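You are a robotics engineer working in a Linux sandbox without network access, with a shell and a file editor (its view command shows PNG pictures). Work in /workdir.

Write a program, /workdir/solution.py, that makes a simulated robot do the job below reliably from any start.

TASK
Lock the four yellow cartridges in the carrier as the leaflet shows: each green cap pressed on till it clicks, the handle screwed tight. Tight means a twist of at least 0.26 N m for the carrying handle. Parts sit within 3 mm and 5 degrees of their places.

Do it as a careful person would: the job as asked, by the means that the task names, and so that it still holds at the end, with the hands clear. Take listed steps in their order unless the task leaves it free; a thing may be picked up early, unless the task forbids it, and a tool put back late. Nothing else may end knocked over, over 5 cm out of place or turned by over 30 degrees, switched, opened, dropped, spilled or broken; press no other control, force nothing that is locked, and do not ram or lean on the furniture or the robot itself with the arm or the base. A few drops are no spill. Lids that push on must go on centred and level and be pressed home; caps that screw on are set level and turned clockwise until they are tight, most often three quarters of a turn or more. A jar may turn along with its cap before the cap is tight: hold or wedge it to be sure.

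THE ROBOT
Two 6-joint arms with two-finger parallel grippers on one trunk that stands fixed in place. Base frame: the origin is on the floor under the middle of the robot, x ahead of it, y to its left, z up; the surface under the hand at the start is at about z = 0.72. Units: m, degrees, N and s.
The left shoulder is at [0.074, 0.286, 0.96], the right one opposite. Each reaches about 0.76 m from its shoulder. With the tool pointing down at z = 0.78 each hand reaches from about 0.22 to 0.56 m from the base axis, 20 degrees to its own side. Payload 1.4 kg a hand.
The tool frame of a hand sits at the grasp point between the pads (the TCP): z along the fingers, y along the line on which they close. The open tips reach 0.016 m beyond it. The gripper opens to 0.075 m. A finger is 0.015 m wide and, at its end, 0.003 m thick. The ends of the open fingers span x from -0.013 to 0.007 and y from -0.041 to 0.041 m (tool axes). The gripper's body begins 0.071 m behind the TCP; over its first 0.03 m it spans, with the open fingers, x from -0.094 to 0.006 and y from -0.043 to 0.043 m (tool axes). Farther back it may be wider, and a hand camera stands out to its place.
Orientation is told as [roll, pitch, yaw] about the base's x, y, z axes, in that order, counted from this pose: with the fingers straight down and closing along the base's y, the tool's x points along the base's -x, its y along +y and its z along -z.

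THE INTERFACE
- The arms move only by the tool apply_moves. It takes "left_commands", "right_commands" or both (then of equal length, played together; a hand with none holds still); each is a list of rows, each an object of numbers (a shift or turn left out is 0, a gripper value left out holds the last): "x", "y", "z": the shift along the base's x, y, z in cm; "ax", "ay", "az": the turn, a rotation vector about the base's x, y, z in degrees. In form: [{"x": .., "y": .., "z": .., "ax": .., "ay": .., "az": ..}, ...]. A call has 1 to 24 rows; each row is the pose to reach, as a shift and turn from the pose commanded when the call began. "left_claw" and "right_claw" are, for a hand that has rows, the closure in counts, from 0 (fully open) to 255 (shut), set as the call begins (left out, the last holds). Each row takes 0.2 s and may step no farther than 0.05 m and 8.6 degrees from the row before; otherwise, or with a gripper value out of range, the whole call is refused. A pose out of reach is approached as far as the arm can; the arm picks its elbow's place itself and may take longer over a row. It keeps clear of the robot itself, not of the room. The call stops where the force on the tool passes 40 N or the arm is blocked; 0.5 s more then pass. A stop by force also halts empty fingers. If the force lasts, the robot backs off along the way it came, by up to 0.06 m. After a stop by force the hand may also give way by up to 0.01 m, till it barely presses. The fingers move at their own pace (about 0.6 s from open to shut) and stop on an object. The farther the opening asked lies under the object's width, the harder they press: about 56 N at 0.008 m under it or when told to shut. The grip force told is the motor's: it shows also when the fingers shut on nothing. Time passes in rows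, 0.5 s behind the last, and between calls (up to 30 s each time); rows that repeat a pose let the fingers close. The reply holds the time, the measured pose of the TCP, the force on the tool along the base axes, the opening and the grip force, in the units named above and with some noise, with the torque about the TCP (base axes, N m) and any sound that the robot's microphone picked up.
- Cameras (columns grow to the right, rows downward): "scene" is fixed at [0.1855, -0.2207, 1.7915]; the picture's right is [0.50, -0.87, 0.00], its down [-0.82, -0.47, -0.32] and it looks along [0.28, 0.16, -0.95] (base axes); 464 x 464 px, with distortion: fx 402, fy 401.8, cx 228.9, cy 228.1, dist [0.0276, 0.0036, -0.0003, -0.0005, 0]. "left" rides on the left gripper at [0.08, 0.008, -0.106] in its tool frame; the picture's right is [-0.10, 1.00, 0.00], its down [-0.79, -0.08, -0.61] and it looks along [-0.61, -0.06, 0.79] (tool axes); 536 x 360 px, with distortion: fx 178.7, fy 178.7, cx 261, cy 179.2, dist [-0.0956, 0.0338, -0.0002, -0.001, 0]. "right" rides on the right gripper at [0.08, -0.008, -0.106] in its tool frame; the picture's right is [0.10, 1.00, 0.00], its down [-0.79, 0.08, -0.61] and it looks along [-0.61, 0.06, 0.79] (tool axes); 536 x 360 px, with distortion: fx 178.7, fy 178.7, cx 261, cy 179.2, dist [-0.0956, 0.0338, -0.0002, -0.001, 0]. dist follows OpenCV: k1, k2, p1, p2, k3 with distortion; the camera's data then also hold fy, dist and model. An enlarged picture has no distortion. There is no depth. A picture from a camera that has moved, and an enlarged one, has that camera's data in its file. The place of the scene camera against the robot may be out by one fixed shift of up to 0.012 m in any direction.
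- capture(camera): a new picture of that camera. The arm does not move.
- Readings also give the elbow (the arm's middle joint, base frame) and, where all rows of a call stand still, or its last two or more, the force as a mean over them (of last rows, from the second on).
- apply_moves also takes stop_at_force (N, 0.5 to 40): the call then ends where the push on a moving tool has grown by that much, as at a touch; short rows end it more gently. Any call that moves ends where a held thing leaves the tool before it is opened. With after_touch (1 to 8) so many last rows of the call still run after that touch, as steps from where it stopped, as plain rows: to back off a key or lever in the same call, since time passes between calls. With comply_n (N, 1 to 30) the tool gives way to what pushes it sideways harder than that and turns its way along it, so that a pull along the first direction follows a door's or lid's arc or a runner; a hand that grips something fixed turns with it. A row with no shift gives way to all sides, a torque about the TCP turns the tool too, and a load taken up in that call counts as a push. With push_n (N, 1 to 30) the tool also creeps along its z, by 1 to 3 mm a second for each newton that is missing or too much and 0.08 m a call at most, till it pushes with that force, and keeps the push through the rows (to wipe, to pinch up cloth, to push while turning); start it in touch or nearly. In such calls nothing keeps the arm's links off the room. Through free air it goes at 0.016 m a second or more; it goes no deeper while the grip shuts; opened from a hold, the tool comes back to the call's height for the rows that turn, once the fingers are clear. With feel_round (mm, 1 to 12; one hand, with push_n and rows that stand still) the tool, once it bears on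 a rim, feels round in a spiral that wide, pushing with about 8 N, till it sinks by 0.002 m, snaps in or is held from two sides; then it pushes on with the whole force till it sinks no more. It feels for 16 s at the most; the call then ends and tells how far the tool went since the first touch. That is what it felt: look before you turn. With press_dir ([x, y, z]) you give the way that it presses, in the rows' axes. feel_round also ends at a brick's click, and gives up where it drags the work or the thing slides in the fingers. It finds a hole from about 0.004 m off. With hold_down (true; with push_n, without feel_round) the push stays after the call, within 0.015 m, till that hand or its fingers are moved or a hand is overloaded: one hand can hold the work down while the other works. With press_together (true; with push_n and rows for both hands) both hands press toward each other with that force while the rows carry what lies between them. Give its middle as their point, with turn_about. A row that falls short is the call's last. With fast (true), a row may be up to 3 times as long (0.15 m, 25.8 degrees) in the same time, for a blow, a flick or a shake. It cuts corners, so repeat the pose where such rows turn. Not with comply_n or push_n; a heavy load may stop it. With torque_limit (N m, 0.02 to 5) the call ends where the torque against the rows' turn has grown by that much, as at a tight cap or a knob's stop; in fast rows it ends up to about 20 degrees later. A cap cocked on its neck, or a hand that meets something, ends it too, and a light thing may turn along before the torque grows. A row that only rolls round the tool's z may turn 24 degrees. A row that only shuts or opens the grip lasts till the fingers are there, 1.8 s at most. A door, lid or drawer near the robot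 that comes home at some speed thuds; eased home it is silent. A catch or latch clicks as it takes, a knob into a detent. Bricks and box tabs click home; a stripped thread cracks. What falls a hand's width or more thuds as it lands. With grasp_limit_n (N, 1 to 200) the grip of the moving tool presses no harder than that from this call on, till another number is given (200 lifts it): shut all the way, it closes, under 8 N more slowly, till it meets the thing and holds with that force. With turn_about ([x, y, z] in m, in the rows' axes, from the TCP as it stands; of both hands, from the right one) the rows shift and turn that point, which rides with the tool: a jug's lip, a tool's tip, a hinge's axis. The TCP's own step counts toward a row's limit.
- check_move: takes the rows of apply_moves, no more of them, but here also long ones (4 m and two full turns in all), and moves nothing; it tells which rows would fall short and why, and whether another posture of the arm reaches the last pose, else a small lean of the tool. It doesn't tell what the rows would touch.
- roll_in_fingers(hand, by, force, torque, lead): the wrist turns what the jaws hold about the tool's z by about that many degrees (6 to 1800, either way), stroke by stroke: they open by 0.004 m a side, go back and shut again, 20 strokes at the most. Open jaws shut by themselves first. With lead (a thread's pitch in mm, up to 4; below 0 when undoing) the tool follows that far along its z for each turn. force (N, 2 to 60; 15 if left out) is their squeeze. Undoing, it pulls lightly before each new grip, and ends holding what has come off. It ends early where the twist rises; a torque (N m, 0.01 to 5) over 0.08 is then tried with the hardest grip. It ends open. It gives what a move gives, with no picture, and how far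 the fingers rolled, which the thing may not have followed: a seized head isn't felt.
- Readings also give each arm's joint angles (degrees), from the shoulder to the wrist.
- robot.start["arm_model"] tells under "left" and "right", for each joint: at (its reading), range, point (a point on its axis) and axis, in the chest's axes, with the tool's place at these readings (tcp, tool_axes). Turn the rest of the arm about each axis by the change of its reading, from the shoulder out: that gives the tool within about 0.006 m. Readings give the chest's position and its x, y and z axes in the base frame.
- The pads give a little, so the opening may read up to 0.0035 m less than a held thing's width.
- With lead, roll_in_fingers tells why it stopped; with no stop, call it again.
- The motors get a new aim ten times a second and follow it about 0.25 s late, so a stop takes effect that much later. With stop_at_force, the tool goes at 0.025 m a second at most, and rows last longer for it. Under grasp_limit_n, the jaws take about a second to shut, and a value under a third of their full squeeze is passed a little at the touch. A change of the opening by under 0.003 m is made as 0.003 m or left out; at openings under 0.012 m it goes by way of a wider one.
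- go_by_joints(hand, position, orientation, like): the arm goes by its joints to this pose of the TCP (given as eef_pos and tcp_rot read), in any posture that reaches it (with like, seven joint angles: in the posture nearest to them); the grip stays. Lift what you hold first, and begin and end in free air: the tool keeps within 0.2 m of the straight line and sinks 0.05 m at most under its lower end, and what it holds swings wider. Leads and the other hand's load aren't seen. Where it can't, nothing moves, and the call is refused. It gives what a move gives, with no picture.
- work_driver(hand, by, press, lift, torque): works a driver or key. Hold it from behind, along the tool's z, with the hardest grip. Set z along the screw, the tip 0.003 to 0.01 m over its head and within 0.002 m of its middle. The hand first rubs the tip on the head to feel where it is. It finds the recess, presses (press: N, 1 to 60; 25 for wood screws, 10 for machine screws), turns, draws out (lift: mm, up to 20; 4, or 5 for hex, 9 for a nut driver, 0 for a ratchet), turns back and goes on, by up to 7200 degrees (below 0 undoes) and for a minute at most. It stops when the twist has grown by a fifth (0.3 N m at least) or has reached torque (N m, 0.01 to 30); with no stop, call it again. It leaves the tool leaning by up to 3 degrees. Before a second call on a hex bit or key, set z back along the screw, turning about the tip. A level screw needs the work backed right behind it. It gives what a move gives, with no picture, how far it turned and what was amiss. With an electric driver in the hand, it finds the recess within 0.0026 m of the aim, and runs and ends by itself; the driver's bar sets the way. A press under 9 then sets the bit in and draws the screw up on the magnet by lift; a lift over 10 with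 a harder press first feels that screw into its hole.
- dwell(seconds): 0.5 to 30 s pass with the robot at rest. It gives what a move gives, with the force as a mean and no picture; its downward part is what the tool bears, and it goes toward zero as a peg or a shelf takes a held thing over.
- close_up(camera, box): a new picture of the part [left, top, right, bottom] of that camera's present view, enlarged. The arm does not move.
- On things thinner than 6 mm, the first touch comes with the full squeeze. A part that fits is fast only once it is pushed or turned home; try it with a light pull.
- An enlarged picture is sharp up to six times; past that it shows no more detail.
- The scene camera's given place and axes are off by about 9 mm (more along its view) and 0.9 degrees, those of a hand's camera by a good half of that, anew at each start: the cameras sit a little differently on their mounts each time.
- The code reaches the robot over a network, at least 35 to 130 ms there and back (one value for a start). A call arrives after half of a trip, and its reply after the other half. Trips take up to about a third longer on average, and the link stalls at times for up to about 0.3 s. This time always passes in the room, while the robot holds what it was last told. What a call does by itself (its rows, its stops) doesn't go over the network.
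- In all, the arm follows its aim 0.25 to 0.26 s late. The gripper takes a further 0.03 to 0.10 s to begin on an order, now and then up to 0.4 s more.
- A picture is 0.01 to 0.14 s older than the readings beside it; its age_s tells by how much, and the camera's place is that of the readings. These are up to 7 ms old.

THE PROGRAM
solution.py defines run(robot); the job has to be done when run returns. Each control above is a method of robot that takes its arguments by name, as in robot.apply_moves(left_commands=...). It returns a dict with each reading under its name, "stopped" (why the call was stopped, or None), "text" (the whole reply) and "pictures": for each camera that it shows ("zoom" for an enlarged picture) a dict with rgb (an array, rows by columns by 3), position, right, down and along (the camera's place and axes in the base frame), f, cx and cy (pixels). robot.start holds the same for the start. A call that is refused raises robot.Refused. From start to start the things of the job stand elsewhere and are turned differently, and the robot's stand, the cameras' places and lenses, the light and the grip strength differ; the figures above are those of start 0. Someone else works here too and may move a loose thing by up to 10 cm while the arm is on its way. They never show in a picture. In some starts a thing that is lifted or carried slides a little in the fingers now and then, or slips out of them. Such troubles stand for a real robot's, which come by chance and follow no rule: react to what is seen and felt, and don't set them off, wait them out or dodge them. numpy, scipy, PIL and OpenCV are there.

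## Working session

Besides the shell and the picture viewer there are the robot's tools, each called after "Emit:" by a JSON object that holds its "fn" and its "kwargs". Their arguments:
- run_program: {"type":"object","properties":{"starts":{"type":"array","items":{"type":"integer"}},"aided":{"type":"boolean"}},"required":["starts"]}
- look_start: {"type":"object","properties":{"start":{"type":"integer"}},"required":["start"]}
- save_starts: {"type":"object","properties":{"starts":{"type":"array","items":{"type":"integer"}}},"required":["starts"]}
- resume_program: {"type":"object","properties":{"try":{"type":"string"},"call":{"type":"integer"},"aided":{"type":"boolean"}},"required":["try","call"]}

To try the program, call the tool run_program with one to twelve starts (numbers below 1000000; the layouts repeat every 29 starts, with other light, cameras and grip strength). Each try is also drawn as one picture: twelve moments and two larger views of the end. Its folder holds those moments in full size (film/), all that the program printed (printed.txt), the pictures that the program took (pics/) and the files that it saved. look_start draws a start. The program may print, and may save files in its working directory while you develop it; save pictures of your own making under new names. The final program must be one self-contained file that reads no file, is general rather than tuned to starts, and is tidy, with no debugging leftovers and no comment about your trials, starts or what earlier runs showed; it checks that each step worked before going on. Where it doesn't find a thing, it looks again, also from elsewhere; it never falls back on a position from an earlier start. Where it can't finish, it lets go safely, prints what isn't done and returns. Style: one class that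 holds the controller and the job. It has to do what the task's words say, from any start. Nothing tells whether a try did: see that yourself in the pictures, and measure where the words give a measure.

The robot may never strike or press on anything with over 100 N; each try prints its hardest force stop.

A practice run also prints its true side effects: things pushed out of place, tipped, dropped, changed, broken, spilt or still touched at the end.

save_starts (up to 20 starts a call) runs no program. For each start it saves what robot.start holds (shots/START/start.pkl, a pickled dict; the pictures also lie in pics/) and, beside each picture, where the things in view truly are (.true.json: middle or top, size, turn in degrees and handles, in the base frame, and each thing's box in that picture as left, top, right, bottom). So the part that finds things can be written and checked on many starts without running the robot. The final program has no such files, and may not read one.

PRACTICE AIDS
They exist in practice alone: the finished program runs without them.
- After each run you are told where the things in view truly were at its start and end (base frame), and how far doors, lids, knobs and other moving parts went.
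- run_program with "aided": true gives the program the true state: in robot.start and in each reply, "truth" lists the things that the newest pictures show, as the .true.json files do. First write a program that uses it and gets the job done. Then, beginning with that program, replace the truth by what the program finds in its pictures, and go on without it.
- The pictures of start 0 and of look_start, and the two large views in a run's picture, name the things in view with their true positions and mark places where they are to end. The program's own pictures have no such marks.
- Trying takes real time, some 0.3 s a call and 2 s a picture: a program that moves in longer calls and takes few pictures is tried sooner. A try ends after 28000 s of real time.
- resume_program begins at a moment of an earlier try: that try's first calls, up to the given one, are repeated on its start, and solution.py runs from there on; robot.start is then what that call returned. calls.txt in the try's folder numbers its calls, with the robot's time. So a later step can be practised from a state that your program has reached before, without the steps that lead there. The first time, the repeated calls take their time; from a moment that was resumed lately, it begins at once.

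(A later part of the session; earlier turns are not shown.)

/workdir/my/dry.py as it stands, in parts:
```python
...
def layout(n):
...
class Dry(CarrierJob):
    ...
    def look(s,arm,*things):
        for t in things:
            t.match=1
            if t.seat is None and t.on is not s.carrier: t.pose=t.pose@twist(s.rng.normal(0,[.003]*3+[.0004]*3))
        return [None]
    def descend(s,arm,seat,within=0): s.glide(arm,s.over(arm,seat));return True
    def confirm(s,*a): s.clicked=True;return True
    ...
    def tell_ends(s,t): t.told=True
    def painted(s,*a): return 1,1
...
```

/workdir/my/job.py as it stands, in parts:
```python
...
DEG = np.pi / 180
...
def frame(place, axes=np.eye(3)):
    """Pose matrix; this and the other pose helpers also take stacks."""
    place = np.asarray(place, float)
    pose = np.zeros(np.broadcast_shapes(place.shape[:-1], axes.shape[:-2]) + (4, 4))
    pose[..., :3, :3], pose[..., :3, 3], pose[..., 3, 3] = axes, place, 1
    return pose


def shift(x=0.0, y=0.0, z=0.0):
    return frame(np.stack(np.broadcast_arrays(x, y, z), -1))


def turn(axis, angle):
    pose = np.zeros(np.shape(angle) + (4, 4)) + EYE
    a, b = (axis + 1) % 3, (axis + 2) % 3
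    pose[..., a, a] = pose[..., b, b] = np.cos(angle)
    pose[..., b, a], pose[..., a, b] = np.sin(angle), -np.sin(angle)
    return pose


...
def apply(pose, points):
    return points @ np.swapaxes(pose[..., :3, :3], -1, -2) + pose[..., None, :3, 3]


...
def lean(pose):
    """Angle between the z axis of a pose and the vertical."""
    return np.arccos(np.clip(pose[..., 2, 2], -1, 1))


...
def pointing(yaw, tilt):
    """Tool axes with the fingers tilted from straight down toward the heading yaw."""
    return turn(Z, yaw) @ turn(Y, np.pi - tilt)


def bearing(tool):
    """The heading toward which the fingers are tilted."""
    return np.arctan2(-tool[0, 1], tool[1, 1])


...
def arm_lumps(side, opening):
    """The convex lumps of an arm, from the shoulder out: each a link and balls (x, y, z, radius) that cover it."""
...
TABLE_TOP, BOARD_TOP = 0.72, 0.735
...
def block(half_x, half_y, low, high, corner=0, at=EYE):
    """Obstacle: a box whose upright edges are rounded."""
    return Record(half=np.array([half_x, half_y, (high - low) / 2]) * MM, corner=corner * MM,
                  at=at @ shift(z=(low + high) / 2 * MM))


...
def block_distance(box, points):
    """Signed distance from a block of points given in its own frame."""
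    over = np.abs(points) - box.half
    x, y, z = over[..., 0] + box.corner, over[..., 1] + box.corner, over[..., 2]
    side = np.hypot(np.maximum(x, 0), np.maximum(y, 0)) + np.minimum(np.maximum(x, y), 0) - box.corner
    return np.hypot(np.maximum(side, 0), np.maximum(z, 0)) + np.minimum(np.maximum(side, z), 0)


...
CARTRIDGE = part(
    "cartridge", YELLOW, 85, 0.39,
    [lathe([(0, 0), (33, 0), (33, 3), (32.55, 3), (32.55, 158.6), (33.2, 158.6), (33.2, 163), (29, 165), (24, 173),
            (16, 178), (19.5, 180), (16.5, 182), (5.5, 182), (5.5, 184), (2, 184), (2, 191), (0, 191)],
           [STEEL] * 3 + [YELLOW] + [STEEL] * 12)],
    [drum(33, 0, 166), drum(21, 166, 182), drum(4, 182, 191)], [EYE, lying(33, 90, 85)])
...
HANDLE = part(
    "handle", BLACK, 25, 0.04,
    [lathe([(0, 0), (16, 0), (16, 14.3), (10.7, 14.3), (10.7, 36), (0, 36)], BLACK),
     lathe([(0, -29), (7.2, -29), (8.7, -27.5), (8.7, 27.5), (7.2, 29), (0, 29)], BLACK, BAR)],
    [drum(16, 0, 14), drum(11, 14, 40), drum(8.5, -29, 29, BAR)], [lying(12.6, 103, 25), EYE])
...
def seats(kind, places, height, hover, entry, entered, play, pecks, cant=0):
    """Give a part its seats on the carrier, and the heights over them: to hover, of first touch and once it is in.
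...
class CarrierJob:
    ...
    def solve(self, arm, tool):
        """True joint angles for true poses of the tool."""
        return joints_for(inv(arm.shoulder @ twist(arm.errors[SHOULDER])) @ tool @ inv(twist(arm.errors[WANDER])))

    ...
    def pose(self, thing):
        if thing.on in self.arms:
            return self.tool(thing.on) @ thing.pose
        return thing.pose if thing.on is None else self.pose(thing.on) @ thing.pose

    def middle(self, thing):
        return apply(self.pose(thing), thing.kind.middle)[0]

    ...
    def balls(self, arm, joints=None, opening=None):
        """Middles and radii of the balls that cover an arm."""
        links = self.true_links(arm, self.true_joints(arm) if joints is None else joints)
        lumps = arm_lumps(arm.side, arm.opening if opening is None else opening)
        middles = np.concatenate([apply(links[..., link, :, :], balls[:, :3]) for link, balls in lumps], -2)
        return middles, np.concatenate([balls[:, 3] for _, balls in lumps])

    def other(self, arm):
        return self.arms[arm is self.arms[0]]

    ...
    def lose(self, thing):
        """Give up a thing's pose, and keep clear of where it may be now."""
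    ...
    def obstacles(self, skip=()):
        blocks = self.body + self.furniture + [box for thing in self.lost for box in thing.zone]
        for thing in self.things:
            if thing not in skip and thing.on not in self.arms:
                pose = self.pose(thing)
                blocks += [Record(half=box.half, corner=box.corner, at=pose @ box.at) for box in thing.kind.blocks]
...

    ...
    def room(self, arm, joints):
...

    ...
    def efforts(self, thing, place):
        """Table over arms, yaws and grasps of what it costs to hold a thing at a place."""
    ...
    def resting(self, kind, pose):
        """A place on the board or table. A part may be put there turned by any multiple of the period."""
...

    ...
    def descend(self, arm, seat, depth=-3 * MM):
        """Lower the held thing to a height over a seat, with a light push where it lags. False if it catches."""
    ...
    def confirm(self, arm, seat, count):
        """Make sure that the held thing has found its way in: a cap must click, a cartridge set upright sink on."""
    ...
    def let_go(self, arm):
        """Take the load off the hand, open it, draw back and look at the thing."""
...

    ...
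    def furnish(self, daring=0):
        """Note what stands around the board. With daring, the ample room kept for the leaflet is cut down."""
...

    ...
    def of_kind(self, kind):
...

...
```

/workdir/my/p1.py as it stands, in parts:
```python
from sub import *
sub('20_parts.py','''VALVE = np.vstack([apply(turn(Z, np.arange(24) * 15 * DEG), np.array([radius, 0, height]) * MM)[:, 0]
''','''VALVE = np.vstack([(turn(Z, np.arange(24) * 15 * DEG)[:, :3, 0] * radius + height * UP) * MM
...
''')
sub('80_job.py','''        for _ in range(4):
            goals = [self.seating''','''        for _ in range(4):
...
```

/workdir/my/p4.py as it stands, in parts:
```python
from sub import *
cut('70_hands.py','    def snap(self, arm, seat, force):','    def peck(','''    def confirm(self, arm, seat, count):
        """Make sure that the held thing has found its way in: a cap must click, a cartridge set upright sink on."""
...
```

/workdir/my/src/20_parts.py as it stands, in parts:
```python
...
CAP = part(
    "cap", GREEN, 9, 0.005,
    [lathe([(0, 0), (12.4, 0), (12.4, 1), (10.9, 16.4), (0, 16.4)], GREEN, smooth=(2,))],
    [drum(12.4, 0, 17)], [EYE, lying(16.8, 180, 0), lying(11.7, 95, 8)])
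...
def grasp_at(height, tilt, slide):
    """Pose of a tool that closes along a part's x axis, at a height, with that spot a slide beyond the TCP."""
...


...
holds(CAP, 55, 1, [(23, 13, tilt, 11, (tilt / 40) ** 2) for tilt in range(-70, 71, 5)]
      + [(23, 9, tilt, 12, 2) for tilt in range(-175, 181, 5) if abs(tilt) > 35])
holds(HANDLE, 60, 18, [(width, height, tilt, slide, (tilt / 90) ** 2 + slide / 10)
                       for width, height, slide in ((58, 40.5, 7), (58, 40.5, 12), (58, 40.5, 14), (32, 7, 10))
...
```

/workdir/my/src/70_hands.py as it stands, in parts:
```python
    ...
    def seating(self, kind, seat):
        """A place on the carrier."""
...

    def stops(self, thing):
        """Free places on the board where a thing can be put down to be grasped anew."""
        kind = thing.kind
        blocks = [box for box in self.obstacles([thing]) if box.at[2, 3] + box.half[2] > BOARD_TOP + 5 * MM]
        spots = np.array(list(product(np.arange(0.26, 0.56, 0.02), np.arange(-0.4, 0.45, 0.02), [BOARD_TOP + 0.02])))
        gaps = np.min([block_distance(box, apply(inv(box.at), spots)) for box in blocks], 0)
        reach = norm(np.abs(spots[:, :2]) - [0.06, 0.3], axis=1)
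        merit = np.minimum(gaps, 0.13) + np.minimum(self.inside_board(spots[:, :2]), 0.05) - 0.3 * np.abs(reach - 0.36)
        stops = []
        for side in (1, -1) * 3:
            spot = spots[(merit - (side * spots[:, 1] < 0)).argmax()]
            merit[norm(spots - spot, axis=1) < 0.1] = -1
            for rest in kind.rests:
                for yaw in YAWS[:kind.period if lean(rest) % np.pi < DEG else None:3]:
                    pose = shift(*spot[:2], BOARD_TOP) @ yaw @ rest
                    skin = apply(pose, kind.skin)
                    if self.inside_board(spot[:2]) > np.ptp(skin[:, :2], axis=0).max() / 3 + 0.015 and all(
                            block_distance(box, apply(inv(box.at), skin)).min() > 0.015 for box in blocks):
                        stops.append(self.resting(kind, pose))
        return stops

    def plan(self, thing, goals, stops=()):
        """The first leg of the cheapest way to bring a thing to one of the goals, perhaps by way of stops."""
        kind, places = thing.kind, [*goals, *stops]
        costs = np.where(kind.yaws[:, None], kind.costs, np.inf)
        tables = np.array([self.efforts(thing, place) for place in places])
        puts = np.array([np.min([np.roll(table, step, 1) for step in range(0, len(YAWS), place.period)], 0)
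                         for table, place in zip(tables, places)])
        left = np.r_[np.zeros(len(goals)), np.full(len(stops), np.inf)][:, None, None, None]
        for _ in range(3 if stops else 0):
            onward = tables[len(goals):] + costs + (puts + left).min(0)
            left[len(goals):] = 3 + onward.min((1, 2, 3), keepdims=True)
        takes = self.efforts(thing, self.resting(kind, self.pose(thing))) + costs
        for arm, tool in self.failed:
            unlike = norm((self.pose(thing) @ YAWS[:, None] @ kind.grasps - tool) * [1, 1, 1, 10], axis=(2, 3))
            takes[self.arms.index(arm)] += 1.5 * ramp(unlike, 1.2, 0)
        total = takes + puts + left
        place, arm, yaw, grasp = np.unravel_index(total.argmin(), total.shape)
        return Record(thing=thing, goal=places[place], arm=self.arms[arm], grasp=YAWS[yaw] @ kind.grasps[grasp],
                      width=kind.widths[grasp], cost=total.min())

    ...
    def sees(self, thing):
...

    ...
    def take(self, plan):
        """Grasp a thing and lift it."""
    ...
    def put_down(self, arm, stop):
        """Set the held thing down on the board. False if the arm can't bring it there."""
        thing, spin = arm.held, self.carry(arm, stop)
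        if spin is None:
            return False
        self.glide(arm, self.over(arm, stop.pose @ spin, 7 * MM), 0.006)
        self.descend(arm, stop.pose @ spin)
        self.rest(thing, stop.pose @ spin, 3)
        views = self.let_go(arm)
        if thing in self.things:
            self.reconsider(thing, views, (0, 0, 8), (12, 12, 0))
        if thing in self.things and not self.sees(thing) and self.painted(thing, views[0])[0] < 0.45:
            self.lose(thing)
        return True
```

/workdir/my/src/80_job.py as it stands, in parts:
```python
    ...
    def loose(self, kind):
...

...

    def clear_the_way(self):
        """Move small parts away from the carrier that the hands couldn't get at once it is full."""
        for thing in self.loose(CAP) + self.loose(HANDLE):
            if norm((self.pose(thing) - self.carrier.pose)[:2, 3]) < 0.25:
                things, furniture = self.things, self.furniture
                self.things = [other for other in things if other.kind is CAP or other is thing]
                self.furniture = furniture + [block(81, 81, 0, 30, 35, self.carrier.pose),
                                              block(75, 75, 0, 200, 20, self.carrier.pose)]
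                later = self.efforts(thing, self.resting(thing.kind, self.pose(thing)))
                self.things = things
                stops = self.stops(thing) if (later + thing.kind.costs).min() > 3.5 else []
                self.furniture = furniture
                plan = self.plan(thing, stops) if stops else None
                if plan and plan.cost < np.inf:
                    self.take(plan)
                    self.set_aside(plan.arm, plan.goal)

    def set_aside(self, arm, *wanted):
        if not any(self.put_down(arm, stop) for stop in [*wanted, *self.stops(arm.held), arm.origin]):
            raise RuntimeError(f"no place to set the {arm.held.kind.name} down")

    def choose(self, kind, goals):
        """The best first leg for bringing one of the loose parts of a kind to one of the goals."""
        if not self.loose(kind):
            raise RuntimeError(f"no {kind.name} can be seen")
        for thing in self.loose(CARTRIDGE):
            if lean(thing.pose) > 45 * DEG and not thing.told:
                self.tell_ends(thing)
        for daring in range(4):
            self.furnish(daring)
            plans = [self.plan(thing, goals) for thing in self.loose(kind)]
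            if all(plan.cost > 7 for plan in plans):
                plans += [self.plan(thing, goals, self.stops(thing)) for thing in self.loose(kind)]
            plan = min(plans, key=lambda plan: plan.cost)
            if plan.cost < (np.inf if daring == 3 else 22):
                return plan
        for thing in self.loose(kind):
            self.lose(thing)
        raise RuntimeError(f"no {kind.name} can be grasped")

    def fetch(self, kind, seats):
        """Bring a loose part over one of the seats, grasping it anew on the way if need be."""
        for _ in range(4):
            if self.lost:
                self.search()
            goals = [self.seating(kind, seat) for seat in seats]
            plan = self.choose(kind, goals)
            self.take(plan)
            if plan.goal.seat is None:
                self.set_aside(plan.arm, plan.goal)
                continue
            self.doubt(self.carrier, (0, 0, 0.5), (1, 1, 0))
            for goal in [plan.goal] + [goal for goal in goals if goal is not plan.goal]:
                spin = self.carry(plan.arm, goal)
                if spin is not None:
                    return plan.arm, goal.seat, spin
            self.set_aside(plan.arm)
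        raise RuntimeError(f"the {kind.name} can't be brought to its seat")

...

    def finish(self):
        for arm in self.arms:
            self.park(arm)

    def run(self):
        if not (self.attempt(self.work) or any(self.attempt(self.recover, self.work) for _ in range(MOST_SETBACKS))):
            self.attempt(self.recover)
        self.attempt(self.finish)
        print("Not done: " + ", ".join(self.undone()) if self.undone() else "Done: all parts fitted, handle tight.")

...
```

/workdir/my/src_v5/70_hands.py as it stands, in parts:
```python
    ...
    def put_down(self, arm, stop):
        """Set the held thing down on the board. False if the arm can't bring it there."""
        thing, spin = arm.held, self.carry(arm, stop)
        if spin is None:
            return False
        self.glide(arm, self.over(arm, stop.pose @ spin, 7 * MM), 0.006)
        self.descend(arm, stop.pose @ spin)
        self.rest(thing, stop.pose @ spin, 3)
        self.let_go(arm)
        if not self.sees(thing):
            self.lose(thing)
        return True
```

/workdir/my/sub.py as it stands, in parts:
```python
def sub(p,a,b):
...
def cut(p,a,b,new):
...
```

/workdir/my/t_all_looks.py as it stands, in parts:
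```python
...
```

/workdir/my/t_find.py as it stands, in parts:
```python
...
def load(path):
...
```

View /workdir/my/a.png

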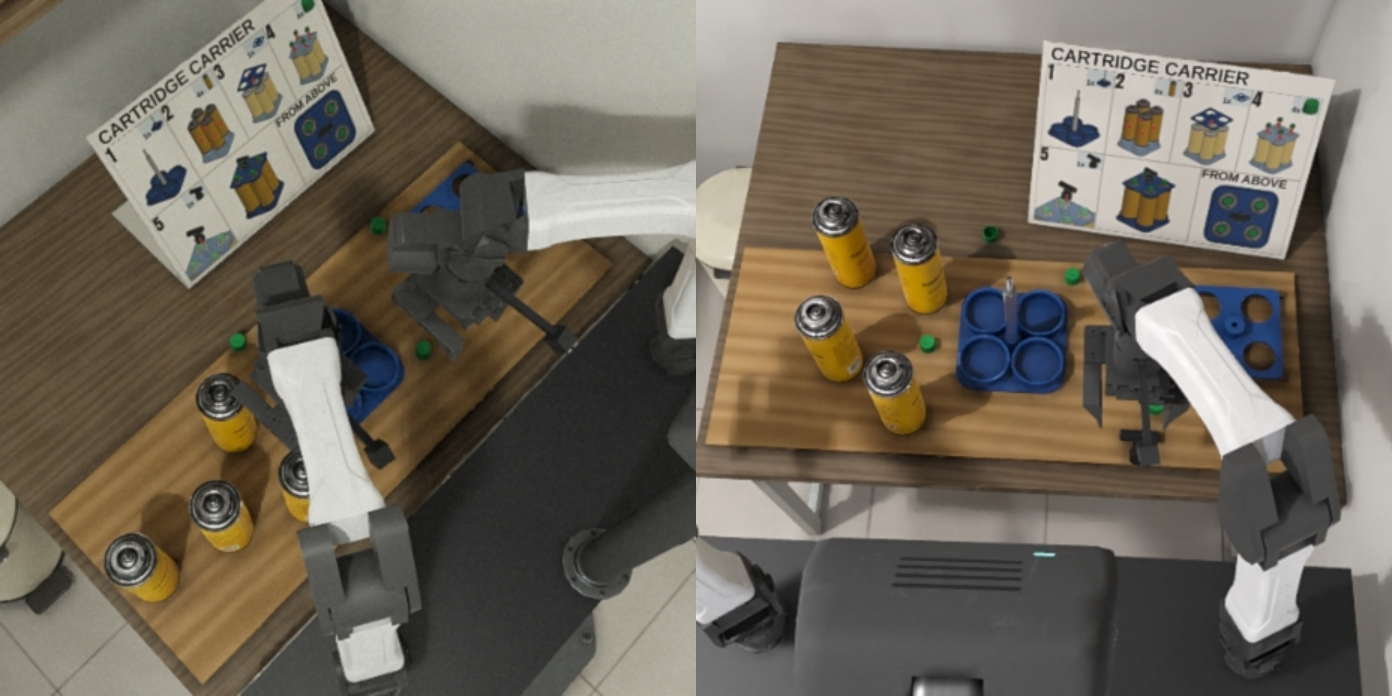

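```bash
cd /workdir/my; cat > t_hard.py <<'E'
from dry import *
def show(J,t,tag):
    out=[]
    for daring in range(4):
        J.furnish(daring)
        T=J.efforts(t,J.resting(t.kind,J.pose(t)))+t.kind.costs
        a,y,g=np.unravel_index(T.argmin(),T.shape);tool=J.pose(t)@YAWS[y]@t.kind.grasps[g]
        out.append(f"{'lr'[a]}{T.min():.1f} n{np.isfinite(T).sum()} w{t.kind.widths[g]*1000:.0f} rel{180-lean(t.kind.grasps[g])/DEG:.0f} tilt{180-lean(tool)/DEG:.0f} b{bearing(tool)/DEG:.0f}")
    print(tag,' | '.join(out))
for n,sel in ((13,lambda t:t.kind is HANDLE),(14,lambda t:t.kind is HANDLE),(15,lambda t:t.kind is CAP and lean(t.pose)>1)):
    J=Dry(layout(n));t=next(t for t in J.things if sel(t));print(n);show(J,t,'start')
    cans=J.of_kind(CARTRIDGE);J.things=[x for x in J.things if x not in cans];show(J,t,'no cans')
    for c,s in zip(cans,CARTRIDGE.seats):
        c.on=J.carrier;c.pose=s;J.things.append(c);show(J,t,f'seat{s[:2,3]*1000}')
    y=J.of_kind(YOKE)[0];y.on=J.carrier;y.pose=YOKE.seats[0];show(J,t,'yoke')
E
python3 t_hard.py
```

```text
13
start r5.2 n1 w32 rel170 tilt37 b-4 | r5.0 n2 w32 rel160 tilt27 b-4 | r4.8 n2 w32 rel160 tilt27 b-4 | r4.8 n4 w32 rel160 tilt27 b-4
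no cans r5.2 n1 w32 rel170 tilt37 b-4 | r5.0 n2 w32 rel160 tilt27 b-4 | r4.8 n2 w32 rel160 tilt27 b-4 | r4.8 n4 w32 rel160 tilt27 b-4
seat[ 40. -40.] linf n0 w58 rel170 tilt37 b176 | linf n0 w58 rel170 tilt37 b176 | linf n0 w58 rel170 tilt37 b176 | linf n0 w58 rel170 tilt37 b176
seat[40. 40.] linf n0 w58 rel170 tilt37 b176 | linf n0 w58 rel170 tilt37 b176 | linf n0 w58 rel170 tilt37 b176 | linf n0 w58 rel170 tilt37 b176
seat[-40. -40.] linf n0 w58 rel170 tilt37 b176 | linf n0 w58 rel170 tilt37 b176 | linf n0 w58 rel170 tilt37 b176 | linf n0 w58 rel170 tilt37 b176
seat[-40.  40.] linf n0 w58 rel170 tilt37 b176 | linf n0 w58 rel170 tilt37 b176 | linf n0 w58 rel170 tilt37 b176 | linf n0 w58 rel170 tilt37 b176
yoke linf n0 w58 rel170 tilt37 b176 | linf n0 w58 rel170 tilt37 b176 | linf n0 w58 rel170 tilt37 b176 | linf n0 w58 rel170 tilt37 b176
14
start l17.0 n1 w32 rel150 tilt17 b-24 | l17.0 n1 w32 rel150 tilt17 b-24 | l17.0 n2 w32 rel150 tilt17 b-24 | l17.0 n2 w32 rel150 tilt17 b-24
no cans l4.7 n9 w32 rel160 tilt27 b-24 | l4.3 n9 w32 rel150 tilt17 b-24 | l4.3 n10 w32 rel150 tilt17 b-24 | l4.3 n10 w32 rel150 tilt17 b-24
seat[ 40. -40.] l4.7 n9 w32 rel160 tilt27 b-24 | l4.3 n9 w32 rel150 tilt17 b-24 | l4.3 n10 w32 rel150 tilt17 b-24 | l4.3 n10 w32 rel150 tilt17 b-24
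seat[40. 40.] l4.7 n9 w32 rel160 tilt27 b-24 | l4.3 n9 w32 rel150 tilt17 b-24 | l4.3 n10 w32 rel150 tilt17 b-24 | l4.3 n10 w32 rel150 tilt17 b-24
seat[-40. -40.] l4.7 n9 w32 rel160 tilt27 b-24 | l4.3 n9 w32 rel150 tilt17 b-24 | l4.3 n10 w32 rel150 tilt17 b-24 | l4.3 n10 w32 rel150 tilt17 b-24
seat[-40.  40.] l4.7 n9 w32 rel160 tilt27 b-24 | l4.3 n9 w32 rel150 tilt17 b-24 | l4.3 n10 w32 rel150 tilt17 b-24 | l4.3 n10 w32 rel150 tilt17 b-24
yoke l4.7 n9 w32 rel160 tilt27 b-24 | l4.3 n9 w32 rel150 tilt17 b-24 | l4.3 n10 w32 rel150 tilt17 b-24 | l4.3 n10 w32 rel150 tilt17 b-24
15
start linf n0 w23 rel70 tilt110 b-171 | linf n0 w23 rel70 tilt110 b-171 | linf n0 w23 rel70 tilt110 b-171 | linf n0 w23 rel70 tilt110 b-171
no cans linf n0 w23 rel70 tilt110 b-171 | linf n0 w23 rel70 tilt110 b-171 | linf n0 w23 rel70 tilt110 b-171 | linf n0 w23 rel70 tilt110 b-171
seat[ 40. -40.] linf n0 w23 rel70 tilt110 b-171 | linf n0 w23 rel70 tilt110 b-171 | linf n0 w23 rel70 tilt110 b-171 | linf n0 w23 rel70 tilt110 b-171
seat[40. 40.] linf n0 w23 rel70 tilt110 b-171 | linf n0 w23 rel70 tilt110 b-171 | linf n0 w23 rel70 tilt110 b-171 | linf n0 w23 rel70 tilt110 b-171
seat[-40. -40.] linf n0 w23 rel70 tilt110 b-171 | linf n0 w23 rel70 tilt110 b-171 | linf n0 w23 rel70 tilt110 b-171 | linf n0 w23 rel70 tilt110 b-171
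seat[-40.  40.] linf n0 w23 rel70 tilt110 b-171 | linf n0 w23 rel70 tilt110 b-171 | linf n0 w23 rel70 tilt110 b-171 | linf n0 w23 rel70 tilt110 b-171
yoke linf n0 w23 rel70 tilt110 b-171 | linf n0 w23 rel70 tilt110 b-171 | linf n0 w23 rel70 tilt110 b-171 | linf n0 w23 rel70 tilt110 b-171
```

```bash
cd /workdir/my; cat > t_hard2.py <<'E'
from dry import *
J=Dry(layout(15));t=next(t for t in J.things if t.kind is CAP and lean(t.pose)>1)
cans=J.of_kind(CARTRIDGE);J.things=[x for x in J.things if x not in cans]
J.furnish(3);arm=J.arms[0]
for h,sl in ((9,12),(5,12),(4,14)):
  for tilt in range(38,62,3):
    best=[]
    for b in range(-60,21,4):
        tool=shift(*t.pose[:2,3],0.72+(16.8-h)*MM)@pointing(b*DEG,tilt*DEG)@shift(z=-sl*MM)
        q=J.solve(arm,tool[None]);room=J.room(arm,q)[0]/DEG
        if room<-1: continue
        pts,rad=J.balls(arm,q,0.045);G=np.array([block_distance(x,apply(inv(x.at),pts[0]))-rad for x in J.obstacles([t])])
        i,j=np.unravel_index(G.argmin(),G.shape);best.append((G.min()*1000,b,room,i,j))
    if best: g,b,room,i,j=max(best);print(h,sl,tilt,f'gap {g:.1f} b{b} room {room:.1f} box {i} ball {j}',[(x[1],round(x[0])) for x in best if x[0]>-3])
print(len(J.body),len(J.furniture),np.cumsum([len(b) for _,b in arm_lumps(1,0.045)]))
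print(J.robot.start if 0 else '')
import pickle
s=pickle.load(open('/workdir/shots/15/start.pkl','rb'));print([ (j['range']) for j in s['arm_model']['left']['joints']] if isinstance(s['arm_model']['left'],dict) and 'joints' in s['arm_model']['left'] else s['arm_model']['left'])
E
python3 t_hard2.py
```

```text
9 12 47 gap -4.6 b-16 room 2.2 box 6 ball 12 []
9 12 50 gap -12.8 b-16 room 11.0 box 6 ball 12 []
9 12 53 gap -21.0 b4 room 6.9 box 6 ball 12 []
9 12 56 gap -27.7 b12 room 3.4 box 6 ball 12 []
9 12 59 gap -22.5 b12 room 9.6 box 5 ball 12 []
5 12 47 gap -0.6 b-24 room 2.4 box 6 ball 12 [(-32, -1), (-28, -1), (-24, -1), (-20, -1)]
5 12 50 gap -8.8 b-16 room 11.2 box 6 ball 12 []
5 12 53 gap -17.0 b-20 room 18.1 box 6 ball 12 []
5 12 56 gap -25.3 b12 room 3.8 box 6 ball 12 []
5 12 59 gap -23.5 b-8 room 25.4 box 6 ball 12 []
4 14 47 gap 1.7 b-20 room 4.3 box 6 ball 12 [(-32, 2), (-28, 2), (-24, 2), (-20, 2), (-16, -3)]
4 14 50 gap -6.5 b-16 room 12.5 box 6 ball 12 []
4 14 53 gap -14.8 b-24 room 18.9 box 6 ball 12 []
4 14 56 gap -23.2 b-16 room 24.1 box 6 ball 12 []
4 14 59 gap -25.5 b4 room 19.6 box 6 ball 12 []
5 6 [  4   9  12  17  20  40  70 100]

{'at': [-33.01, 4.92, 0.0, 102.43, 72.37, 90.8, -32.97], 'range': [[-148.0, 173.0], [-88.0, 118.0], [0.0, 0.0], [2.0, 175.0], [-88.0, 88.0], [2.0, 178.0], [-118.0, 118.0]], 'point': [[0.06, 0.3, -0.0409], [0.0768, 0.3109, 0.0], [0.0768, 0.3109, 0.0], [0.0958, 0.3232, 0.263], [0.3069, 0.4604, 0.2472], [0.3403, 0.4821, 0.1734], [0.307, 0.4611, 0.1379]], 'axis': [[0.0, 0.0, -1.0], [-0.5448, 0.8385, 0.0], [0.0, 0.0, 0.0], [-0.5448, 0.8385, 0.0], [-0.5448, 0.8385, 0.0], [0.8385, 0.5448, 0.0048], [0.0036, -0.0144, 0.9999]], 'slides': [False, False, False, False, False, False, False], 'tcp': [0.2626, 0.4629, 0.0071], 'tool_axes':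 [[-1.0, -0.0009, 0.0036], [-0.0008, 0.9999, 0.0144], [-0.0036, 0.0144, -0.9999]]}
```

```bash
cd /workdir/my; cat > p5.py <<'E'
from sub import *
sub('20_parts.py','''      + [(23, 9, tilt, 12, 2) for tilt in range(-175, 181, 5) if abs(tilt) > 35])''','''      + [(23, 9, tilt, 12, 2) for tilt in range(-175, 181, 5) if abs(tilt) > 35]
      + [(23, 3, tilt, 12, 3) for tilt in np.arange(-142.5, -129, 1.5)])''')
E
python3 p5.py; python3 build.py; python3 t_hard.py | sed -n '/^15/,$p'; python3 - <<'E'
import sys; sys.path.insert(0,'/workdir/my')
from dry import *
for tilt in (-135,135):
    g=grasp_at(3,tilt,12);tool=CAP.rests[1]@g;print(tilt,tool[:3,0],tool[:3,2])
E
```

```text
1865 lines
15
start linf n0 w23 rel70 tilt110 b-171 | linf n0 w23 rel70 tilt110 b-171 | linf n0 w23 rel70 tilt110 b-171 | linf n0 w23 rel70 tilt110 b-171
no cans linf n0 w23 rel70 tilt110 b-171 | linf n0 w23 rel70 tilt110 b-171 | l9.0 n3 w23 rel133 tilt47 b-21 | l9.0 n3 w23 rel133 tilt47 b-21
seat[ 40. -40.] linf n0 w23 rel70 tilt110 b-171 | linf n0 w23 rel70 tilt110 b-171 | l9.0 n3 w23 rel133 tilt47 b-21 | l9.0 n3 w23 rel133 tilt47 b-21
seat[40. 40.] linf n0 w23 rel70 tilt110 b-171 | linf n0 w23 rel70 tilt110 b-171 | l15.7 n1 w23 rel132 tilt48 b-31 | l15.7 n1 w23 rel132 tilt48 b-31
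seat[-40. -40.] linf n0 w23 rel70 tilt110 b-171 | linf n0 w23 rel70 tilt110 b-171 | l15.7 n1 w23 rel132 tilt48 b-31 | l15.7 n1 w23 rel132 tilt48 b-31
seat[-40.  40.] linf n0 w23 rel70 tilt110 b-171 | linf n0 w23 rel70 tilt110 b-171 | l15.7 n1 w23 rel132 tilt48 b-31 | l15.7 n1 w23 rel132 tilt48 b-31
yoke linf n0 w23 rel70 tilt110 b-171 | linf n0 w23 rel70 tilt110 b-171 | l15.7 n1 w23 rel132 tilt48 b-31 | l15.7 n1 w23 rel132 tilt48 b-31
-135 [ 0.  -0.7 -0.7] [-0.   0.7 -0.7]
135 [ 0.  -0.7  0.7] [ 0.  -0.7 -0.7]
```

```bash
cd /workdir/my; cat > p6.py <<'E'
from sub import *
cut('80_job.py','    def clear_the_way(self):','    def set_aside(','''    def grasp_cost(self, thing):
        return (self.efforts(thing, self.resting(thing.kind, self.pose(thing))) + thing.kind.costs).min()

    def clear_the_way(self):
        """Move small parts away from the carrier that the hands can get at now, but hardly once it is full."""
        for thing in self.loose(CAP) + self.loose(HANDLE):
            if thing in self.things and norm((self.pose(thing) - self.carrier.pose)[:2, 3]) < 0.25:
                self.furnish(daring=2)
                now, things = self.grasp_cost(thing), self.things
                self.things = [other for other in things if other.kind is CAP or other is thing]
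                self.furniture += [block(81, 81, 0, 30, 35, self.carrier.pose), block(75, 75, 0, 200, 20, self.carrier.pose)]
                later, self.things = self.grasp_cost(thing), things
                self.furnish()
                if later > max(3.5, now + 0.5):
                    plan = self.best_plan([thing], [self.seating(thing.kind, thing.kind.seats[-1])], direct=False)
                    if plan:
                        self.take(plan)
                        self.set_aside(plan.arm, plan.goal)

''')
cut('80_job.py','    def choose(self, kind, goals):','    def fetch(','''    def best_plan(self, things, goals, direct=True):
        """The best first leg for bringing one of the things to one of the goals, more daring only if need be."""
        for daring in range(4):
            self.furnish(daring)
            plans = [self.plan(thing, goals) for thing in things if direct]
            if all(plan.cost > 7 for plan in plans):
                plans += [self.plan(thing, goals, self.stops(thing), direct) for thing in things]
            plan = min(plans, key=lambda plan: plan.cost)
            if plan.cost < (np.inf if daring == 3 else 22):
                return plan
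        self.furnish()
        return None

    def choose(self, kind, goals):
        """A plan for one of the loose parts of a kind."""
        for thing in self.loose(CARTRIDGE):
            if lean(thing.pose) > 45 * DEG and not thing.told:
                self.tell_ends(thing)
        plan = self.loose(kind) and self.best_plan(self.loose(kind), goals)
        if not plan:
            for thing in self.loose(kind):
                self.lose(thing)
            raise RuntimeError(f"no {kind.name} can be seen and grasped")
        return plan

''')
sub('70_hands.py','def plan(self, thing, goals, stops=()):','def plan(self, thing, goals, stops=(), direct=True):')
sub('70_hands.py','''        takes = self.efforts(thing, self.resting''','''        left[:len(goals)] = 0 if direct else np.inf
        takes = self.efforts(thing, self.resting''')
sub('70_hands.py','''        stops = []
        for side in''','''        stops, rests, now = [], kind.rests, frame([0, 0, 0], self.pose(thing)[:3, :3])
        if kind is HANDLE and all(abs(lean(now) - lean(rest)) > 10 * DEG for rest in rests):  # propped up; it will settle
            rests = rests + [shift(*-apply(now, kind.middle)[0, :2], -apply(now, kind.skin)[:, 2].min()) @ now]
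        for side in''')
sub('70_hands.py','            for rest in kind.rests:\n                for yaw','            for rest in rests:\n                for yaw')
sub('70_hands.py','if thing in self.things and not self.sees(thing) and self.painted(thing, views[0])[0] < 0.45:','if not self.sees(thing):')
sub('dry.py','''        for t in things:
            t.match=1
''','''        for t in things:
            t.match=1
            if t.kind is HANDLE and t.on is None and lean(t.pose)>115*DEG and abs(s.middle(t)[2]-0.7387)>0.003:
                t.pose=shift(*s.middle(t)[:2],BOARD_TOP)@turn(Z,np.arctan2(t.pose[1,2],t.pose[0,2])+np.pi/2)@HANDLE.rests[0]
''')
E
python3 p6.py; python3 build.py; export OMP_NUM_THREADS=1 OPENBLAS_NUM_THREADS=1; (python3 dry.py 13 14 3 5 13f > /tmp/d1.txt 2>&1 &  python3 dry.py 15 10 14f 3f > /tmp/d2.txt 2>&1; wait); cat /tmp/d1.txt /tmp/d2.txt | cut -c1-460
```

```text
1876 lines
13 han:r16.8/170>133 car:r0.3/40 car:l0.4/40 car:l0.1/30 car:l1.9/60 yok:r1.0/30 cap:r1.8/15 cap:r2.0/20 cap:l2.1/20 cap:r2.3/30 han:l4.3/60 r50 ok 30s routes fail [0, 0, 0] 4s
14 car:r0.1/20 car:r0.5/40 car:l0.1/30 car:r0.8/40 yok:r0.8/20 cap:r1.7/10 cap:r2.3/10 cap:r2.6/15 cap:l7.8/35 han:l11.6/160>103 han:l2.5/80 r40 ok 51s routes fail [0, 0, 0] 3s
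3 han:r8.8/100>103 car:l0.1/20 car:l0.3/40 car:r0.1/40 car:l8.8/90>90 car:l3.1/70 yok:r0.9/25 cap:l1.7/15 cap:r1.8/15 cap:r2.6/30 cap:r4.3/25 han:r4.3/60 r50 ok 38s routes fail [0, 0, 0] 3s
5 cap:l7.2/35>0 car:r0.7/60 car:l0.7/60 car:l0.1/40 car:r0.9/50 yok:r1.2/45 cap:l1.9/20 cap:r2.0/25 cap:r2.6/35 cap:r3.1/45 han:r2.5/80 l60 ok 35s routes fail [0, 0, 0] 4s
13f han:r9.4/100>103 car:r0.3/40 car:l0.4/40 car:l0.1/30 car:l1.9/60 yok:r1.0/30 cap:r1.8/15 cap:r2.0/20 cap:l2.1/20 cap:r2.3/30 han:l3.3/80 r50 ok 37s routes fail [0, 0, 0] 4s
15 cap:r7.2/35>0 car:r0.7/60 car:l1.0/50 car:l0.1/30 car:l1.6/60 yok:r1.2/45 cap:r2.0/25 cap:l2.1/20 cap:l2.5/35 cap:l26.4/132>95 cap:l7.0/65 han:r2.6/80 l60 ok 71s routes fail [0, 0, 0] 3s
10 cap:r5.5/0>0 car:r0.1/20 car:r0.5/50 car:l0.1/30 car:l1.7/60 yok:r0.8/20 cap:r1.6/15 cap:r1.7/15 cap:r1.8/15 cap:r2.2/20 han:r3.5/80 r40 ok 45s routes fail [0, 0, 0] 4s
14f car:r0.1/20 car:r0.5/40 car:l0.1/30 car:r0.8/40 yok:r0.8/20 cap:r1.7/10 cap:r2.3/10 cap:r2.6/15 cap:l7.8/35 han:l8.6/90>103 han:l2.6/80 r40 ok 54s routes fail [0, 0, 0] 3s
3f han:r8.5/90>103 car:l0.1/20 car:l0.3/40 car:r0.1/40 car:l8.8/90>90 car:l3.1/70 yok:r0.9/25 cap:l1.7/15 cap:r1.8/15 cap:r2.6/30 cap:r4.3/25 han:r2.9/80 r50 ok 37s routes fail [0, 0, 0] 3s
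```

```bash
cd /workdir/my; cat > p7.py <<'E'
from sub import *
sub('80_job.py','''    def finish(self):
        for arm in self.arms:
''','''    def finish(self):
        """Get the hands clear. A thing that is still held is set down on what lies below it."""
        for arm in self.arms:
            if arm.held:
                pose = self.pose(arm.held)
                self.descend(arm, shift(z=TABLE_TOP - apply(pose, arm.held.kind.skin)[:, 2].min()) @ pose)
                self.lose(arm.held)
                self.let_go(arm)
''')
E
python3 p7.py; python3 build.py; cat run_all.py sl.sh; cp run_all.py ../solution.py
```

```text
1882 lines
import sys; sys.path.insert(0,'/workdir/my')
from dev import *
def run(robot):
    J=Dev(robot)
    try: J.run()
    finally: J.save('end')
#!/bin/bash
# short log
grep -E "SETBACK|!!|PLAN|PECK|ENDS|GONE|SEARCH|RECONS|tighten|rivals|SURVEY|press" /workdir/runs/$1/log.txt | grep -v "'heard': 'snap'" | sed -e 's/; the commanded pose is now the measured one//' | cut -c1-${2:-170}
```

Emit:
{"fn": "run_program", "kwargs": {"starts": [13,15,0,14], "aided": true}}

```text
start 13: the program ran to its end; ended at 800 s after 579 calls; force stops 0; side effects: none; picture: runs/035_start13/film.png
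truly, at the start (base frame, m): yellow gas cartridge middle [0.447, 0.19, 0.83], turned -62.0 degrees; yellow gas cartridge middle [0.345, 0.293, 0.83], turned 109.0 degrees; yellow gas cartridge middle [0.295, 0.185, 0.83], turned 118.0 degrees; yellow gas cartridge middle [0.37, 0.412, 0.83], turned -50.0 degrees; yoke plate middle [0.435, -0.315, 0.76], turned -90.0 degrees; carrying handle middle [0.567, -0.03, 0.739], turned 86.0 degrees; green stem cap middle [0.334, -0.098, 0.744], turned 48.0 degrees; green stem cap middle [0.532, -0.205, 0.744], turned -12.0 degrees; green stem cap middle [0.545, 0.091, 0.744], turned 25.0 degrees; green stem cap middle [0.421, -0.141, 0.744], turned 29.0 degrees; carrier base middle [0.405, 0.02, 0.843], turned -90.0 degrees; cartridge board middle [0.385, 0.02, 0.733], turned -90.0 degrees
truly, at the end (base frame, m): yellow gas cartridge middle [0.446, 0.059, 0.838], turned -148.0 degrees; yellow gas cartridge middle [0.366, -0.021, 0.838], turned 82.0 degrees; yellow gas cartridge middle [0.446, -0.021, 0.838], turned 153.0 degrees; yellow gas cartridge middle [0.365, 0.06, 0.838], turned -95.0 degrees; yoke plate middle [0.405, 0.019, 0.928], turned 1.0 degrees; carrying handle middle [0.405, 0.02, 0.965], turned 123.0 degrees; green stem cap middle [0.446, -0.021, 0.933], turned 17.0 degrees; green stem cap middle [0.365, 0.06, 0.933], turned 23.0 degrees; green stem cap middle [0.446, 0.059, 0.933], turned 38.0 degrees; green stem cap middle [0.366, -0.021, 0.933], turned 50.0 degrees; carrier base middle [0.405, 0.02, 0.843], turned -90.0 degrees
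Done: all parts fitted, handle tight.

start 15: the program crashed; ended at 643 s after 376 calls; force stops 0; side effects: none; picture: runs/035_start15/film.png
truly, at the start (base frame, m): yellow gas cartridge middle [0.578, 0.16, 0.83], turned -23.0 degrees; yellow gas cartridge middle [0.617, 0.277, 0.83], turned -10.0 degrees; yellow gas cartridge middle [0.38, 0.174, 0.83], turned 19.0 degrees; yellow gas cartridge middle [0.458, 0.278, 0.83], turned -153.0 degrees; yoke plate middle [0.535, -0.315, 0.76], turned -90.0 degrees; carrying handle middle [0.346, -0.176, 0.748], turned 90.0 degrees; green stem cap middle [0.41, -0.2, 0.744], turned 81.0 degrees; green stem cap middle [0.62, -0.068, 0.744], turned 4.0 degrees; green stem cap middle [0.492, 0.149, 0.744], turned -145.0 degrees; green stem cap middle [0.697, 0.068, 0.729], turned 99.0 degrees; carrier base middle [0.505, 0.02, 0.843], turned -90.0 degrees; cartridge board middle [0.485, 0.02, 0.733], turned -90.0 degrees
truly, at the end (base frame, m): yellow gas cartridge middle [0.545, 0.06, 0.838], turned -97.0 degrees; yellow gas cartridge middle [0.465, -0.02, 0.838], turned -5.0 degrees; yellow gas cartridge middle [0.546, -0.02, 0.838], turned 49.0 degrees; yellow gas cartridge middle [0.465, 0.06, 0.838], turned -177.0 degrees; yoke plate middle [0.504, 0.019, 0.928], turned -90.0 degrees; carrying handle middle [0.346, -0.176, 0.748], turned 90.0 degrees; green stem cap middle [0.522, 0.046, 0.931], turned -50.0 degrees; green stem cap middle [0.465, -0.02, 0.933], turned -5.0 degrees; green stem cap middle [0.465, 0.06, 0.933], turned -176.0 degrees; green stem cap middle [0.697, 0.068, 0.729], turned 99.0 degrees; carrier leaflet middle [0.797, -0.211, 0.853], turned -96.0 degrees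; carrier base middle [0.505, 0.02, 0.843], turned -90.0 degrees; cartridge board middle [0.485, 0.02, 0.733], turned -90.0 degrees
Setback: the cap didn't stay in its seat
Setback: no cap can be seen and grasped
Setback: no cap can be seen and grasped
Setback: no cap can be seen and grasped
Setback: no cap can be seen and grasped
Setback: no cap can be seen and grasped
Traceback (most recent call last):
  File "/workdir/my/job.py", line 1857, in attempt
    step()
    ~~~~^^
  File "/workdir/my/job.py", line 1835, in work
    self.fit(kind, seats)
    ~~~~~~~~^^^^^^^^^^^^^
  File "/workdir/my/job.py", line 1715, in fit
    arm, seat, spin = self.fetch(kind, seats)
                      ~~~~~~~~~~^^^^^^^^^^^^^
  File "/workdir/my/job.py", line 1700, in fetch
    plan = self.choose(kind, goals)
  File "/workdir/my/job.py", line 1691, in choose
    raise RuntimeError(f"no {kind.name} can be seen and grasped")
RuntimeError: no cap can be seen and grasped

During handling of the above exception, another exception occurred:

Traceback (most recent call last):
  File "solution.py", line 5, in run
    try: J.run()
         ~~~~~^^
  File "/workdir/my/job.py", line 1875, in run
    if not (self.attempt(self.work) or any(self.attempt(self.recover, self.work) for _ in range(MOST_SETBACKS))):
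                                       ~~~^^^^^^^^^^^^^^^^^^^^^^^^^^^^^^^^^^^^^^^^^^^^^^^^^^^^^^^^^^^^^^^^^^^^^
  File "/workdir/my/job.py", line 1875, in <genexpr>
    if not (self.attempt(self.work) or any(self.attempt(self.recover, self.work) for _ in range(MOST_SETBACKS))):
                                           ~~~~~~~~~~~~^^^^^^^^^^^^^^^^^^^^^^^^^
  File "/workdir/my/job.py", line 1860, in attempt
    self.note("setback")
    ~~~~~~~~~^^^^^^^^^^^
  File "/workdir/my/dev.py", line 85, in note
    if s.nset>s.most: raise SystemError('too many setbacks')
                      ^^^^^^^^^^^^^^^^^^^^^^^^^^^^^^^^^^^^^^
SystemError: too many setbacks

start 0: the program ran to its end; ended at 1088 s after 695 calls; force stops 0; side effects: none; picture: runs/035_start0/film.png
truly, at the start (base frame, m): yellow gas cartridge middle [0.726, 0.217, 0.754], turned 90.0 degrees; yellow gas cartridge middle [0.54, 0.343, 0.83], turned -17.0 degrees; yellow gas cartridge middle [0.323, 0.152, 0.83], turned 93.0 degrees; yellow gas cartridge middle [0.392, 0.368, 0.83], turned -105.0 degrees; yoke plate middle [0.485, -0.365, 0.76], turned -90.0 degrees; carrying handle middle [0.538, -0.238, 0.748], turned -92.0 degrees; green stem cap middle [0.468, -0.229, 0.744], turned 24.0 degrees; green stem cap middle [0.593, -0.318, 0.744], turned -9.0 degrees; green stem cap middle [0.441, -0.147, 0.744], turned 76.0 degrees; green stem cap middle [0.332, -0.22, 0.744], turned -143.0 degrees; carrier base middle [0.455, -0.03, 0.843], turned -90.0 degrees; cartridge board middle [0.435, -0.03, 0.733], turned -90.0 degrees
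truly, at the end (base frame, m): yellow gas cartridge middle [0.416, -0.069, 0.838], turned 73.0 degrees; yellow gas cartridge middle [0.418, 0.011, 0.838], turned -54.0 degrees; yellow gas cartridge middle [0.497, -0.071, 0.838], turned 122.0 degrees; yellow gas cartridge middle [0.498, 0.009, 0.838], turned 138.0 degrees; yoke plate middle [0.457, -0.03, 0.928], turned -90.0 degrees; carrying handle middle [0.457, -0.029, 0.965], turned 44.0 degrees; green stem cap middle [0.416, -0.069, 0.933], turned 51.0 degrees; green stem cap middle [0.497, -0.071, 0.933], turned 23.0 degrees; green stem cap middle [0.498, 0.009, 0.933], turned 42.0 degrees; green stem cap middle [0.418, 0.011, 0.933], turned -128.0 degrees
Setback: the cartridge doesn't go into its seat
Done: all parts fitted, handle tight.

start 14: the program ran to its end; ended at 753 s after 529 calls; force stops 0; side effects: none; picture: runs/035_start14/film.png
truly, at the start (base frame, m): yellow gas cartridge middle [0.451, 0.116, 0.83], turned -34.0 degrees; yellow gas cartridge middle [0.393, 0.235, 0.83], turned 9.0 degrees; yellow gas cartridge middle [0.321, 0.106, 0.83], turned 24.0 degrees; yellow gas cartridge middle [0.21, 0.145, 0.83], turned -64.0 degrees; yoke plate middle [0.385, -0.415, 0.76], turned -90.0 degrees; carrying handle middle [0.512, 0.017, 0.739], turned 66.0 degrees; green stem cap middle [0.202, -0.196, 0.744], turned 150.0 degrees; green stem cap middle [0.496, -0.096, 0.744], turned 25.0 degrees; green stem cap middle [0.209, 0.024, 0.744], turned 3.0 degrees; green stem cap middle [0.287, -0.218, 0.744], turned 37.0 degrees; carrier base middle [0.355, -0.08, 0.843], turned -90.0 degrees; cartridge board middle [0.335, -0.08, 0.733], turned -90.0 degrees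; carrier leaflet middle [0.686, -0.26, 0.853], turned -101.0 degrees
truly, at the end (base frame, m): yellow gas cartridge middle [0.396, -0.121, 0.838], turned 20.0 degrees; yellow gas cartridge middle [0.315, -0.041, 0.838], turned -5.0 degrees; yellow gas cartridge middle [0.396, -0.041, 0.838], turned 10.0 degrees; yellow gas cartridge middle [0.315, -0.121, 0.838], turned -65.0 degrees; yoke plate middle [0.355, -0.08, 0.928], turned -91.0 degrees; carrying handle middle [0.355, -0.08, 0.965], turned 31.0 degrees; green stem cap middle [0.396, -0.121, 0.933], turned -46.0 degrees; green stem cap middle [0.396, -0.041, 0.933], turned -3.0 degrees; green stem cap middle [0.315, -0.041, 0.933], turned 141.0 degrees; green stem cap middle [0.315, -0.121, 0.933], turned 118.0 degrees; carrier base middle [0.355, -0.08, 0.843], turned -90.0 degrees; cartridge board middle [0.335, -0.08, 0.733], turned -90.0 degrees
Done: all parts fitted, handle tight.
```

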